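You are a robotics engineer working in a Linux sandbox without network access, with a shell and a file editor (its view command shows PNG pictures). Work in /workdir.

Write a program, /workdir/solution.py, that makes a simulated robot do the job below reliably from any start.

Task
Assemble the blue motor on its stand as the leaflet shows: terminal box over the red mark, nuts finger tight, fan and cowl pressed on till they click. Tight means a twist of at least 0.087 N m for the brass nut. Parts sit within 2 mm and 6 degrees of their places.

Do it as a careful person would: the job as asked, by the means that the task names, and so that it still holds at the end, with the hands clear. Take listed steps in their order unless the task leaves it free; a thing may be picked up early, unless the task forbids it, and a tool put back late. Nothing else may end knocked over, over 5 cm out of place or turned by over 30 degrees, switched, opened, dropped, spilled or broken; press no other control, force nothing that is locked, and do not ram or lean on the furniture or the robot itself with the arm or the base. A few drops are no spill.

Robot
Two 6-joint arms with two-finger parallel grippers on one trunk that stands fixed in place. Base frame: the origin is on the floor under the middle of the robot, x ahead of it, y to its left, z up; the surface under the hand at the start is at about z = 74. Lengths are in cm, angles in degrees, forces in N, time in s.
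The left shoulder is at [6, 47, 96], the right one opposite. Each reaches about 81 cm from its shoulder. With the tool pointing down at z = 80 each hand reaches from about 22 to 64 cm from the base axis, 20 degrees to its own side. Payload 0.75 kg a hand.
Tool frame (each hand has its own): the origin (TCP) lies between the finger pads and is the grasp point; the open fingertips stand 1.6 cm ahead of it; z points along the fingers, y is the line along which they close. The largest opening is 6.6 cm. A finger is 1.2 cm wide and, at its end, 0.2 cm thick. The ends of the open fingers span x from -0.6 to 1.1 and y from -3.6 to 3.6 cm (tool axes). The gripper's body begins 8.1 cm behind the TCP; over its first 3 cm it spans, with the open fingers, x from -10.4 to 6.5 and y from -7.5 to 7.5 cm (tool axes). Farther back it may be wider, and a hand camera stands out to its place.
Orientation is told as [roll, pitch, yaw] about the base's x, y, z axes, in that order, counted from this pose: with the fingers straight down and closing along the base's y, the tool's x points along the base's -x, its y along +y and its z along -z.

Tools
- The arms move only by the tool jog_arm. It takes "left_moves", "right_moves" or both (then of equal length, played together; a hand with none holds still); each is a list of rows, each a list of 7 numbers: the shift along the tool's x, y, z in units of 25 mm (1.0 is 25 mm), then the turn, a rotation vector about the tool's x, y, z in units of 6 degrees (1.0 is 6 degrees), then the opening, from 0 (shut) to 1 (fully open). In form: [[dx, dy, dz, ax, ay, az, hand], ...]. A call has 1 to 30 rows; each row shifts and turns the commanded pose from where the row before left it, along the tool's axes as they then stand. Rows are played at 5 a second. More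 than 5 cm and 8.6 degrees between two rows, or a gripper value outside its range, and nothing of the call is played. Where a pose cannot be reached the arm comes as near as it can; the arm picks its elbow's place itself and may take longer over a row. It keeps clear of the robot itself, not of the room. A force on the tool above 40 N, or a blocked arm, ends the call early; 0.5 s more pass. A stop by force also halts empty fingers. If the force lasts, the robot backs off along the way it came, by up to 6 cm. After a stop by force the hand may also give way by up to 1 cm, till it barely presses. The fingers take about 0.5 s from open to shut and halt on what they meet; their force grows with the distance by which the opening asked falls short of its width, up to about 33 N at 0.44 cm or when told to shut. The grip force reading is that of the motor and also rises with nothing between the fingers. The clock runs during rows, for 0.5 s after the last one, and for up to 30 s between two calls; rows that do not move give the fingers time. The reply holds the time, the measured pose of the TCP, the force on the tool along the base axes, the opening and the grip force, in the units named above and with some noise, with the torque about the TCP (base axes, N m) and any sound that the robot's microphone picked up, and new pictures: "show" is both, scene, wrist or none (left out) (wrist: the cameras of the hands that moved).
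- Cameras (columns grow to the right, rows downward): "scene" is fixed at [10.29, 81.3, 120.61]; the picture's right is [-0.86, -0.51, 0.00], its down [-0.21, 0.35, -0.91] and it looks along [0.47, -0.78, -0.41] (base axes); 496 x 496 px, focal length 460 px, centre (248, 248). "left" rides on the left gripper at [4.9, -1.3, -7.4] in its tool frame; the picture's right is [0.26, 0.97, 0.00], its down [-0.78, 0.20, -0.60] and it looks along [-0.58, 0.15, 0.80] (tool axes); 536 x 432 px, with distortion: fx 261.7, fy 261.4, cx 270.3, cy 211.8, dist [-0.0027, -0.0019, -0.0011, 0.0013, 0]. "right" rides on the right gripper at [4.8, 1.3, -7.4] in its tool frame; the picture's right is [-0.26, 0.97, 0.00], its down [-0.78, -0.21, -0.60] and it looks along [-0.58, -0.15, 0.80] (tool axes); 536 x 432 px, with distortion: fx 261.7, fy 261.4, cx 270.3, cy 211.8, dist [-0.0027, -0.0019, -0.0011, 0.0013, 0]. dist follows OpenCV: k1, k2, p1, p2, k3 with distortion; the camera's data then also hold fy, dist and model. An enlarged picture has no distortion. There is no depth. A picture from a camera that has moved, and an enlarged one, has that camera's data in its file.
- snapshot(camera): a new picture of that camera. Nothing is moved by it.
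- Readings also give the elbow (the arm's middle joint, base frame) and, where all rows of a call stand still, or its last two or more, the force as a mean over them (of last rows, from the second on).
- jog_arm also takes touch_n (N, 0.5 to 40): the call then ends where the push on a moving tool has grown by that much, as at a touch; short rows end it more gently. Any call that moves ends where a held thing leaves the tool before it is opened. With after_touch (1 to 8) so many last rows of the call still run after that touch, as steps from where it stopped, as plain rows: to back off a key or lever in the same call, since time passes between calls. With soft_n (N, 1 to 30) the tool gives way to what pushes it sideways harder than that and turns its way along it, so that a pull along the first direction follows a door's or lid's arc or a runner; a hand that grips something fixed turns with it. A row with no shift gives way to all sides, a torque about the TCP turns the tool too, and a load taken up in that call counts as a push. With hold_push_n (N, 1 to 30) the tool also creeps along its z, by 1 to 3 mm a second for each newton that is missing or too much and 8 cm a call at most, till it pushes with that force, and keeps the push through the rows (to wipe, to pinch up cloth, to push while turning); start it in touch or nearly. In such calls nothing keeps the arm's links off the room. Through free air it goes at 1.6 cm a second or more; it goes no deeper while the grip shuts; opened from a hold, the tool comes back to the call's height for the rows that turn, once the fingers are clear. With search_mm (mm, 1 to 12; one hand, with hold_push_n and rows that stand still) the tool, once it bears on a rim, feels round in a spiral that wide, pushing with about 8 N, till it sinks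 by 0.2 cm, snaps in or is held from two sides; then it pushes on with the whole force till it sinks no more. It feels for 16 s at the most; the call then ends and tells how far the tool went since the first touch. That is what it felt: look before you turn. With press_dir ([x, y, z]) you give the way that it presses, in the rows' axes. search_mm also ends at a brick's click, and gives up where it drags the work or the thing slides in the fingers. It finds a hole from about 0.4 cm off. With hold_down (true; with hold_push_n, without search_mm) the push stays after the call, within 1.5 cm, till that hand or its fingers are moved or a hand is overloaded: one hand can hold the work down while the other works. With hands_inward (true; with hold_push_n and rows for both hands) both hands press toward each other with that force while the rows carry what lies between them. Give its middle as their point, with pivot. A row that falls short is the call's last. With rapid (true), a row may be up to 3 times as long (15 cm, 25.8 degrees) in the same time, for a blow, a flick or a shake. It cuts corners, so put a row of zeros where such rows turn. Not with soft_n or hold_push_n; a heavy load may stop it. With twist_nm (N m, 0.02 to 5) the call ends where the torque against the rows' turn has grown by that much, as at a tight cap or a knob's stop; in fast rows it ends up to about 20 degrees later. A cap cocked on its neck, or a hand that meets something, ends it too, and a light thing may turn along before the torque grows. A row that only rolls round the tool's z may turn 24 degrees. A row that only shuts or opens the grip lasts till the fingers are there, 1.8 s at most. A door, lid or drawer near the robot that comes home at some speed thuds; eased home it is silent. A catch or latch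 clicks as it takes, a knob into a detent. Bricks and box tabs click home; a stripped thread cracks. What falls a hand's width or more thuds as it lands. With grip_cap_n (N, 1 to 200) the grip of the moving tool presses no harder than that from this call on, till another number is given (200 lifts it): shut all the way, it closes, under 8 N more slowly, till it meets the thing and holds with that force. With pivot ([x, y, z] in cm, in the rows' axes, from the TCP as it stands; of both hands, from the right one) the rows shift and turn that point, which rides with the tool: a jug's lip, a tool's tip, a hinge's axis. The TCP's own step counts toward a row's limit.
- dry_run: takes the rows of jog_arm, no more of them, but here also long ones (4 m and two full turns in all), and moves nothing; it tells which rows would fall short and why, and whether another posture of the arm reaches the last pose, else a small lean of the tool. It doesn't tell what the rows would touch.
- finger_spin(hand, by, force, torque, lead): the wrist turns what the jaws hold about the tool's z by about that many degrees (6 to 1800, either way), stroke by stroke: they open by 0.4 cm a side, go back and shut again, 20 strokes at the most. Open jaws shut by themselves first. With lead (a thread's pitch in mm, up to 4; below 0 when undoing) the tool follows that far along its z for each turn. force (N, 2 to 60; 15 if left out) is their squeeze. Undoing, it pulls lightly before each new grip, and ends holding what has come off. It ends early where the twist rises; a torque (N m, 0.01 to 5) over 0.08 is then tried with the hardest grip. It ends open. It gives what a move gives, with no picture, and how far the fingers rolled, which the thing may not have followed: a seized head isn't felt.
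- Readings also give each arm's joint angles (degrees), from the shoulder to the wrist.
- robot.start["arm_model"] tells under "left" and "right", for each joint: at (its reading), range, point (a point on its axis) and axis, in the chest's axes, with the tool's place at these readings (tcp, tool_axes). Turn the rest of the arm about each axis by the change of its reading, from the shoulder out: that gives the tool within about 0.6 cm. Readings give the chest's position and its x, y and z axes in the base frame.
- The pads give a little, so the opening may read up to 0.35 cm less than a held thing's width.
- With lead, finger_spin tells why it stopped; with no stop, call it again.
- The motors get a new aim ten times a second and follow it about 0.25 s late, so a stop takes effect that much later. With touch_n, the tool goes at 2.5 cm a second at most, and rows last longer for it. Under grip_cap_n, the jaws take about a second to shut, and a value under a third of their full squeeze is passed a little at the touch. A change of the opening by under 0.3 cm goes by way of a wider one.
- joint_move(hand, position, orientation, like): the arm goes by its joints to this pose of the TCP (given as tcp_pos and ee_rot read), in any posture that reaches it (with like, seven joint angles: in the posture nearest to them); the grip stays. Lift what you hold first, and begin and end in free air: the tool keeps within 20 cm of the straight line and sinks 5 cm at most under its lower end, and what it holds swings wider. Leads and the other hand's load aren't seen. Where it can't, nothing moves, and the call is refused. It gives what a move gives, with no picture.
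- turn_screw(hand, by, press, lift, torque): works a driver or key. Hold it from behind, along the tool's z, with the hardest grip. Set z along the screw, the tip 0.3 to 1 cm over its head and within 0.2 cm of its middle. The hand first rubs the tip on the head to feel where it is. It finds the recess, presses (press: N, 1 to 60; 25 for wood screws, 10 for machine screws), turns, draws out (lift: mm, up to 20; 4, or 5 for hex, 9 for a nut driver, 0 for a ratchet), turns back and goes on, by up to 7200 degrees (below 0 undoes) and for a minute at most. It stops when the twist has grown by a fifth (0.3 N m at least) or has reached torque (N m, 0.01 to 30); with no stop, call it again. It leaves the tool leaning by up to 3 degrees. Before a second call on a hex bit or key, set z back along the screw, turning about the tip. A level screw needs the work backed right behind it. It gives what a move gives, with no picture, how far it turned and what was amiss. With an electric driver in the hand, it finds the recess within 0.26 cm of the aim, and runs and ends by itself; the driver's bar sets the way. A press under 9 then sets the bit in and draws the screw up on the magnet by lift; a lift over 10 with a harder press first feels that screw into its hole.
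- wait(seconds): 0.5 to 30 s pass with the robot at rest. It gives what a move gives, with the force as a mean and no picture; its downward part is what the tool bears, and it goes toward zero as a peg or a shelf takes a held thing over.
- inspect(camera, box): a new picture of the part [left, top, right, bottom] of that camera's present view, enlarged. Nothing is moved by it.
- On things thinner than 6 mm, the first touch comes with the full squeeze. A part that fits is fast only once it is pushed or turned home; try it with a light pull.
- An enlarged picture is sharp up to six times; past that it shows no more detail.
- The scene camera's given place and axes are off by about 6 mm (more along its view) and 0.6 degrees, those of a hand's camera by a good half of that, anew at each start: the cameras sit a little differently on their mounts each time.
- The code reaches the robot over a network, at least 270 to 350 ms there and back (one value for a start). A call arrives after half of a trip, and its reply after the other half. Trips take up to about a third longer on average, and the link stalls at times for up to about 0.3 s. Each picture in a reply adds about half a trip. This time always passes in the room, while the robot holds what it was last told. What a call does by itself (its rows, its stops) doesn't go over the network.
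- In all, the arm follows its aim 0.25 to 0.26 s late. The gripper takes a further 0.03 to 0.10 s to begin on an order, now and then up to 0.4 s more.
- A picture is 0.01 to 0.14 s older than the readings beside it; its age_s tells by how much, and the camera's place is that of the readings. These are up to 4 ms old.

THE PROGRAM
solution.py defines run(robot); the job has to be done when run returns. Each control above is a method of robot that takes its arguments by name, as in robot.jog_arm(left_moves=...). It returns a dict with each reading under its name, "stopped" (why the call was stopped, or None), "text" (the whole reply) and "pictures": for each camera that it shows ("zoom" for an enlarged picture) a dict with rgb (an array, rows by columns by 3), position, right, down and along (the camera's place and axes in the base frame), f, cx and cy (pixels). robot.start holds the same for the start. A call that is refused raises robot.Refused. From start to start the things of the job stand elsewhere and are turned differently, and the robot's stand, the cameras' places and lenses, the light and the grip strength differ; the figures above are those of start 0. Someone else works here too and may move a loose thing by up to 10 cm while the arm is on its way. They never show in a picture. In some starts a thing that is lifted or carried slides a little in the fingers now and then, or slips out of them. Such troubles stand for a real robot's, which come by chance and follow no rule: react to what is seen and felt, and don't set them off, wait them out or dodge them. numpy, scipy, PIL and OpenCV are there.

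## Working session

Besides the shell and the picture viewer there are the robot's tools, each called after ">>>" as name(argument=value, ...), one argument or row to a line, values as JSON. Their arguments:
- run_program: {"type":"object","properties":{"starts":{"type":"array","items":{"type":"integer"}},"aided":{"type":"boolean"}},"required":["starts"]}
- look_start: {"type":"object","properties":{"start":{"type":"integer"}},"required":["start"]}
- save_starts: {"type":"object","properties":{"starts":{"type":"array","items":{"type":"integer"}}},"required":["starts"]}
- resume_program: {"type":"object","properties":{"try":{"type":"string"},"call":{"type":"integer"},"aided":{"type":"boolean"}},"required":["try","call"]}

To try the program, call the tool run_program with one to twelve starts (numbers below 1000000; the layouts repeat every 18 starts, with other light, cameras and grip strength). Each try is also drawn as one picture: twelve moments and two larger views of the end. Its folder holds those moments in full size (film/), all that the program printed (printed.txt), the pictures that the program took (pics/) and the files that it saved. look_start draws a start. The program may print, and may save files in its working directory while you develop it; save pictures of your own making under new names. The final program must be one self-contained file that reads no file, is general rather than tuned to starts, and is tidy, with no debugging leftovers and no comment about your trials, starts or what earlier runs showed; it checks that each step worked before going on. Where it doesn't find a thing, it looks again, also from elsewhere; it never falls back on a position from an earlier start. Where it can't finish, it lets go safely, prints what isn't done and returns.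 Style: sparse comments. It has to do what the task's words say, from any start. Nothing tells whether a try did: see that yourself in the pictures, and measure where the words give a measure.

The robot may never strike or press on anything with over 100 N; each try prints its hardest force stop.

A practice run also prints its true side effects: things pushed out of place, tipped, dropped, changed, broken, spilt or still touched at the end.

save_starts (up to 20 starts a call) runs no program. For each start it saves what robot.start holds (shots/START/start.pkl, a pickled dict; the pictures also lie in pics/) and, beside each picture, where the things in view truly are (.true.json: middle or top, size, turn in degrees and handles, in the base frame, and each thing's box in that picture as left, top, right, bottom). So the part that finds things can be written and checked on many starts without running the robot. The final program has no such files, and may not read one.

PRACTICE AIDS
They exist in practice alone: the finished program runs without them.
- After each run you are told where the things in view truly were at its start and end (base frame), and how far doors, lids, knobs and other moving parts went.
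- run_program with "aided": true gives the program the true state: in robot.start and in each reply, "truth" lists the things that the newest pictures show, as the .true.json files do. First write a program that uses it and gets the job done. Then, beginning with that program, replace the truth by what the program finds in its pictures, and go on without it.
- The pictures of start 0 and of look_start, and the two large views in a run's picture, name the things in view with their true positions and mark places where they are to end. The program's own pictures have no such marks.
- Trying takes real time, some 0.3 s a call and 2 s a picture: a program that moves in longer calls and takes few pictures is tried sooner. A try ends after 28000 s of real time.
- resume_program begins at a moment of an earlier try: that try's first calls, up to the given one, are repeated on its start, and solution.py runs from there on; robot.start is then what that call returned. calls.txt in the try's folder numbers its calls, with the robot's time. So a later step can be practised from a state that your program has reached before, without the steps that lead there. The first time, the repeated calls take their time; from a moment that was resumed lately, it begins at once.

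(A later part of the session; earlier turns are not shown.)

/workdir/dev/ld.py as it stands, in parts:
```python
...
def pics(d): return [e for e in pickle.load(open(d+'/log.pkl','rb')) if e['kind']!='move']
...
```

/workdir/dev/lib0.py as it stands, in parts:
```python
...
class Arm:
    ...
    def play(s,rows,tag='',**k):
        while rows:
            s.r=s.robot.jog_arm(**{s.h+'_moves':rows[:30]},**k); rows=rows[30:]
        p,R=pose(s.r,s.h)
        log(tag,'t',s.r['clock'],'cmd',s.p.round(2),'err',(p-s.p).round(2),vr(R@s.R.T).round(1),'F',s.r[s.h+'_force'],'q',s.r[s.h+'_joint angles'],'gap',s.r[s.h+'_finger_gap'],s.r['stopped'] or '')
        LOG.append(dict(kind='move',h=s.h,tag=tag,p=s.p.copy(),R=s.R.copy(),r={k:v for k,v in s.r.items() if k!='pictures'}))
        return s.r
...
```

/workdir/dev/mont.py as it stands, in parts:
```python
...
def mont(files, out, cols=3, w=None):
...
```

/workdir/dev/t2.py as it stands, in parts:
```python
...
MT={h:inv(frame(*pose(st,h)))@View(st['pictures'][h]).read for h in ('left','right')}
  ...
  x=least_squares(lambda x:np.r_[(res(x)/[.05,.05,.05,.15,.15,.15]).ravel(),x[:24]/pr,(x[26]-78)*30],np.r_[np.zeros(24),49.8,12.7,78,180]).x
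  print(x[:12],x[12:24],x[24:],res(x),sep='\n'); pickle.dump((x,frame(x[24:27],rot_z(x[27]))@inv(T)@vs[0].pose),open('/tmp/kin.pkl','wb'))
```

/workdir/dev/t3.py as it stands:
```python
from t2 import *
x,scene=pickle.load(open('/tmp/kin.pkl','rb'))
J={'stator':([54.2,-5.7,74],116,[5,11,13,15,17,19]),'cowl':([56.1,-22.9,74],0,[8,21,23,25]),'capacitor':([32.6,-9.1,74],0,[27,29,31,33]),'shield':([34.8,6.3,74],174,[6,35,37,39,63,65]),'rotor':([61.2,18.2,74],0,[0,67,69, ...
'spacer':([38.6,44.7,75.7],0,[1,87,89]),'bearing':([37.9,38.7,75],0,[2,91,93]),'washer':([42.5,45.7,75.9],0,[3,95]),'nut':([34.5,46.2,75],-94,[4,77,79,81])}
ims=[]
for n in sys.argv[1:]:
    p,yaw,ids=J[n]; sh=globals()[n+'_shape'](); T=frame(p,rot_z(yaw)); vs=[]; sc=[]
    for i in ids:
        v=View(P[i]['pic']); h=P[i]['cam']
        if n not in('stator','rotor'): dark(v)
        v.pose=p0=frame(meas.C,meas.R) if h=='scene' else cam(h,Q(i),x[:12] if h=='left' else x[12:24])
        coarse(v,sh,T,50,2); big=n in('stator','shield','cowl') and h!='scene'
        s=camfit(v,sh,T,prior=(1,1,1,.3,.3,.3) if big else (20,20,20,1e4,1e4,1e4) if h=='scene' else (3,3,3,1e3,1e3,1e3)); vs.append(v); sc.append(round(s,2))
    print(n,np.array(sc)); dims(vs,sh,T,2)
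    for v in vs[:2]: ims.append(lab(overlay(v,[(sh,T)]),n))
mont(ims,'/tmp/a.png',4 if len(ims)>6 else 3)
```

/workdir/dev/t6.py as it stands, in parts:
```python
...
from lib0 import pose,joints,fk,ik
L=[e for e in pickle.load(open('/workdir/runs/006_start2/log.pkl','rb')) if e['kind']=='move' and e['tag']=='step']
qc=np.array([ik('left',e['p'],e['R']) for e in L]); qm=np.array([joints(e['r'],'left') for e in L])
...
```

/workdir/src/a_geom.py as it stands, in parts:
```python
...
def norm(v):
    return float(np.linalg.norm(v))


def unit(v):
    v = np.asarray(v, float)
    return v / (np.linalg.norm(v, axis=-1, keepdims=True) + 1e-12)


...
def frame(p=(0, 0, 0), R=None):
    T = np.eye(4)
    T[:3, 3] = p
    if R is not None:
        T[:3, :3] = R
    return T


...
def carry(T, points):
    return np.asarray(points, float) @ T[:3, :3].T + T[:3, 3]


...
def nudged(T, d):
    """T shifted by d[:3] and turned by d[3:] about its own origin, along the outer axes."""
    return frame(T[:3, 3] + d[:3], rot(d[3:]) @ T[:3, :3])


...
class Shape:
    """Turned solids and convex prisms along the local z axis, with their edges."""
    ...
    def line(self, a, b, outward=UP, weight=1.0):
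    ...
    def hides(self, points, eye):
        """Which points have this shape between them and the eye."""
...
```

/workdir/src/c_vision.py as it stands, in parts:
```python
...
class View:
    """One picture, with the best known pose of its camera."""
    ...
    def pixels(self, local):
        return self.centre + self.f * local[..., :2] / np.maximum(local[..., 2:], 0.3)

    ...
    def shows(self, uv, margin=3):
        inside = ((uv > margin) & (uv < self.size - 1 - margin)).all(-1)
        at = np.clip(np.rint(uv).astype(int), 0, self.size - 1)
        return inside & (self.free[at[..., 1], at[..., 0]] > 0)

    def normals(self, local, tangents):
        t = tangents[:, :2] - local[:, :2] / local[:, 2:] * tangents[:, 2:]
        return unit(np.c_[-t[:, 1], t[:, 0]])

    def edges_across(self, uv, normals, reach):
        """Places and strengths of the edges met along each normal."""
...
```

```bash
cd /workdir
cd dev; cat > t7.py <<'EOF'
import t2
from t2 import *
from scipy.spatial import ConvexHull
x,scene=pickle.load(open('/tmp/kin.pkl','rb'))
P=pics('/workdir/runs/006_start2')
def fing(p,side):
    x0,x1,s0,s1,t,ts,yo,ys=p; L=2.2
    tip=np.array([(x0,yo,1.6),(x1,yo,1.6),(x1,t,1.6),(x0,t,1.6)])*[1,side,1]
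    top=np.array([(x0-s0*L,yo+ys*L,1.6-L),(x1+s1*L,yo+ys*L,1.6-L),(x1+s1*L,t+ts*L,1.6-L),(x0-s0*L,t+ts*L,1.6-L)])*[1,side,1]
    s=Shape(0.1); s.hulls.append(ConvexHull(np.r_[tip,top]).equations*[1,1,1,-1]); c=tip.mean(0)
    for i in range(4):
        s.spacing=norm(tip[i]-top[i])/20.5; s.line(tip[i],top[i],np.sign(tip[i]-c))
        s.spacing=norm(tip[i]-tip[i-1])/(10.5 if i%2 else 5.5); s.line(tip[i],tip[i-1],unit((tip[i]+tip[i-1])/2-c)+UP)
    return s
p=np.array([.13,1.1,.34,.27,.28,.4,0,0]); m={'left':x[6:12].copy(),'right':x[18:24].copy()}
ids=[i for i in range(16)]; V={i:View(P[i]['pic']) for i in ids}
th=np.r_[p,m['left'],m['right']]; th0=th.copy(); pr=np.r_[.3,.01,.1,.1,.2,.1,.2,.05,[.15,.15,.15,.2,.2,.2]*2]
def uvs(th,i):
    h=P[i]['cam']; mt=nudged(MT[h],th[8:14] if h=='left' else th[14:]); out=[]
    for side in (-1,1):
        s=fing(th[:8],side); M=inv(mt)@frame([0,side*P[i]['r'][h+'_finger_gap']/2,0]); r=s.creases; X=carry(M,r[:,:3])
        out.append(np.c_[V[i].pixels(X),V[i].normals(X,r[:,3:6]@M[:3,:3].T),~s.hides(r[:,:3]+.02*r[:,6:9],inv(M)[:3,3])])
    return np.concatenate(out)
for sig in (3,2,2,1.5,1,1,.7,.5,.5):
    H=np.diag(1/pr**2); b=(th0-th)/pr**2; sc=[]
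    for i in ids:
        a=uvs(th,i); k=(a[:,4]>0)&V[i].shows(a[:,:2]); sg=max(1,sig*V[i].f/262)
        J=np.array([((uvs(th+e*1e-3,i)-a)[:,:2]*a[:,2:4]).sum(1)*1e3 for e in np.eye(len(th))]).T[k]
        off,st=V[i].edges_across(a[k,:2],a[k,2:4],int(2.5*sg)+2); w=st*np.exp(-.5*(off/sg)**2); tot=w.sum(1); res=(w*off).sum(1)/(tot+1e-9); wt=tot/(tot+.25)/10
        H+=J.T@(J*wt[:,None]); b+=J.T@(wt*res); sc.append((wt.mean()*10,np.sqrt((wt*res**2).sum()/wt.sum())))
    th+=np.linalg.solve(H,b)
print(th[:8].round(3).tolist(),th[8:]-th0[8:],np.array(sc).T,sep='\n')
ims=[]
for i in (1,5,9,3,7,11):
    im=np.uint8(255*(V[i].rgb/255.)**.7); a=uvs(th,i)
    for u in a[a[:,4]>0]: cv2.circle(im,(int(round(u[0])),int(round(u[1]))),1,(0,255,0))
    ims.append(lab(im,i))
mont(ims,'/tmp/a.png',3,450)
EOF
python3 t7.py | tail -n +2
```

```text
[0.101, 1.099, 0.366, 0.191, 0.151, 0.455, -0.019, 0.103]
[ 0.24 -0.06 -0.09  0.17  0.04  0.04  0.08 -0.08 -0.21 -0.26  0.11  0.02]
[[0.6  0.64 0.66 0.74 0.6  0.72 0.66 0.69 0.61 0.7  0.69 0.75 0.63 0.72 0.71 0.76]
 [0.53 0.37 0.45 0.5  0.43 0.54 0.39 0.6  0.48 0.83 0.51 0.89 0.5  1.26 0.29 0.55]]
```

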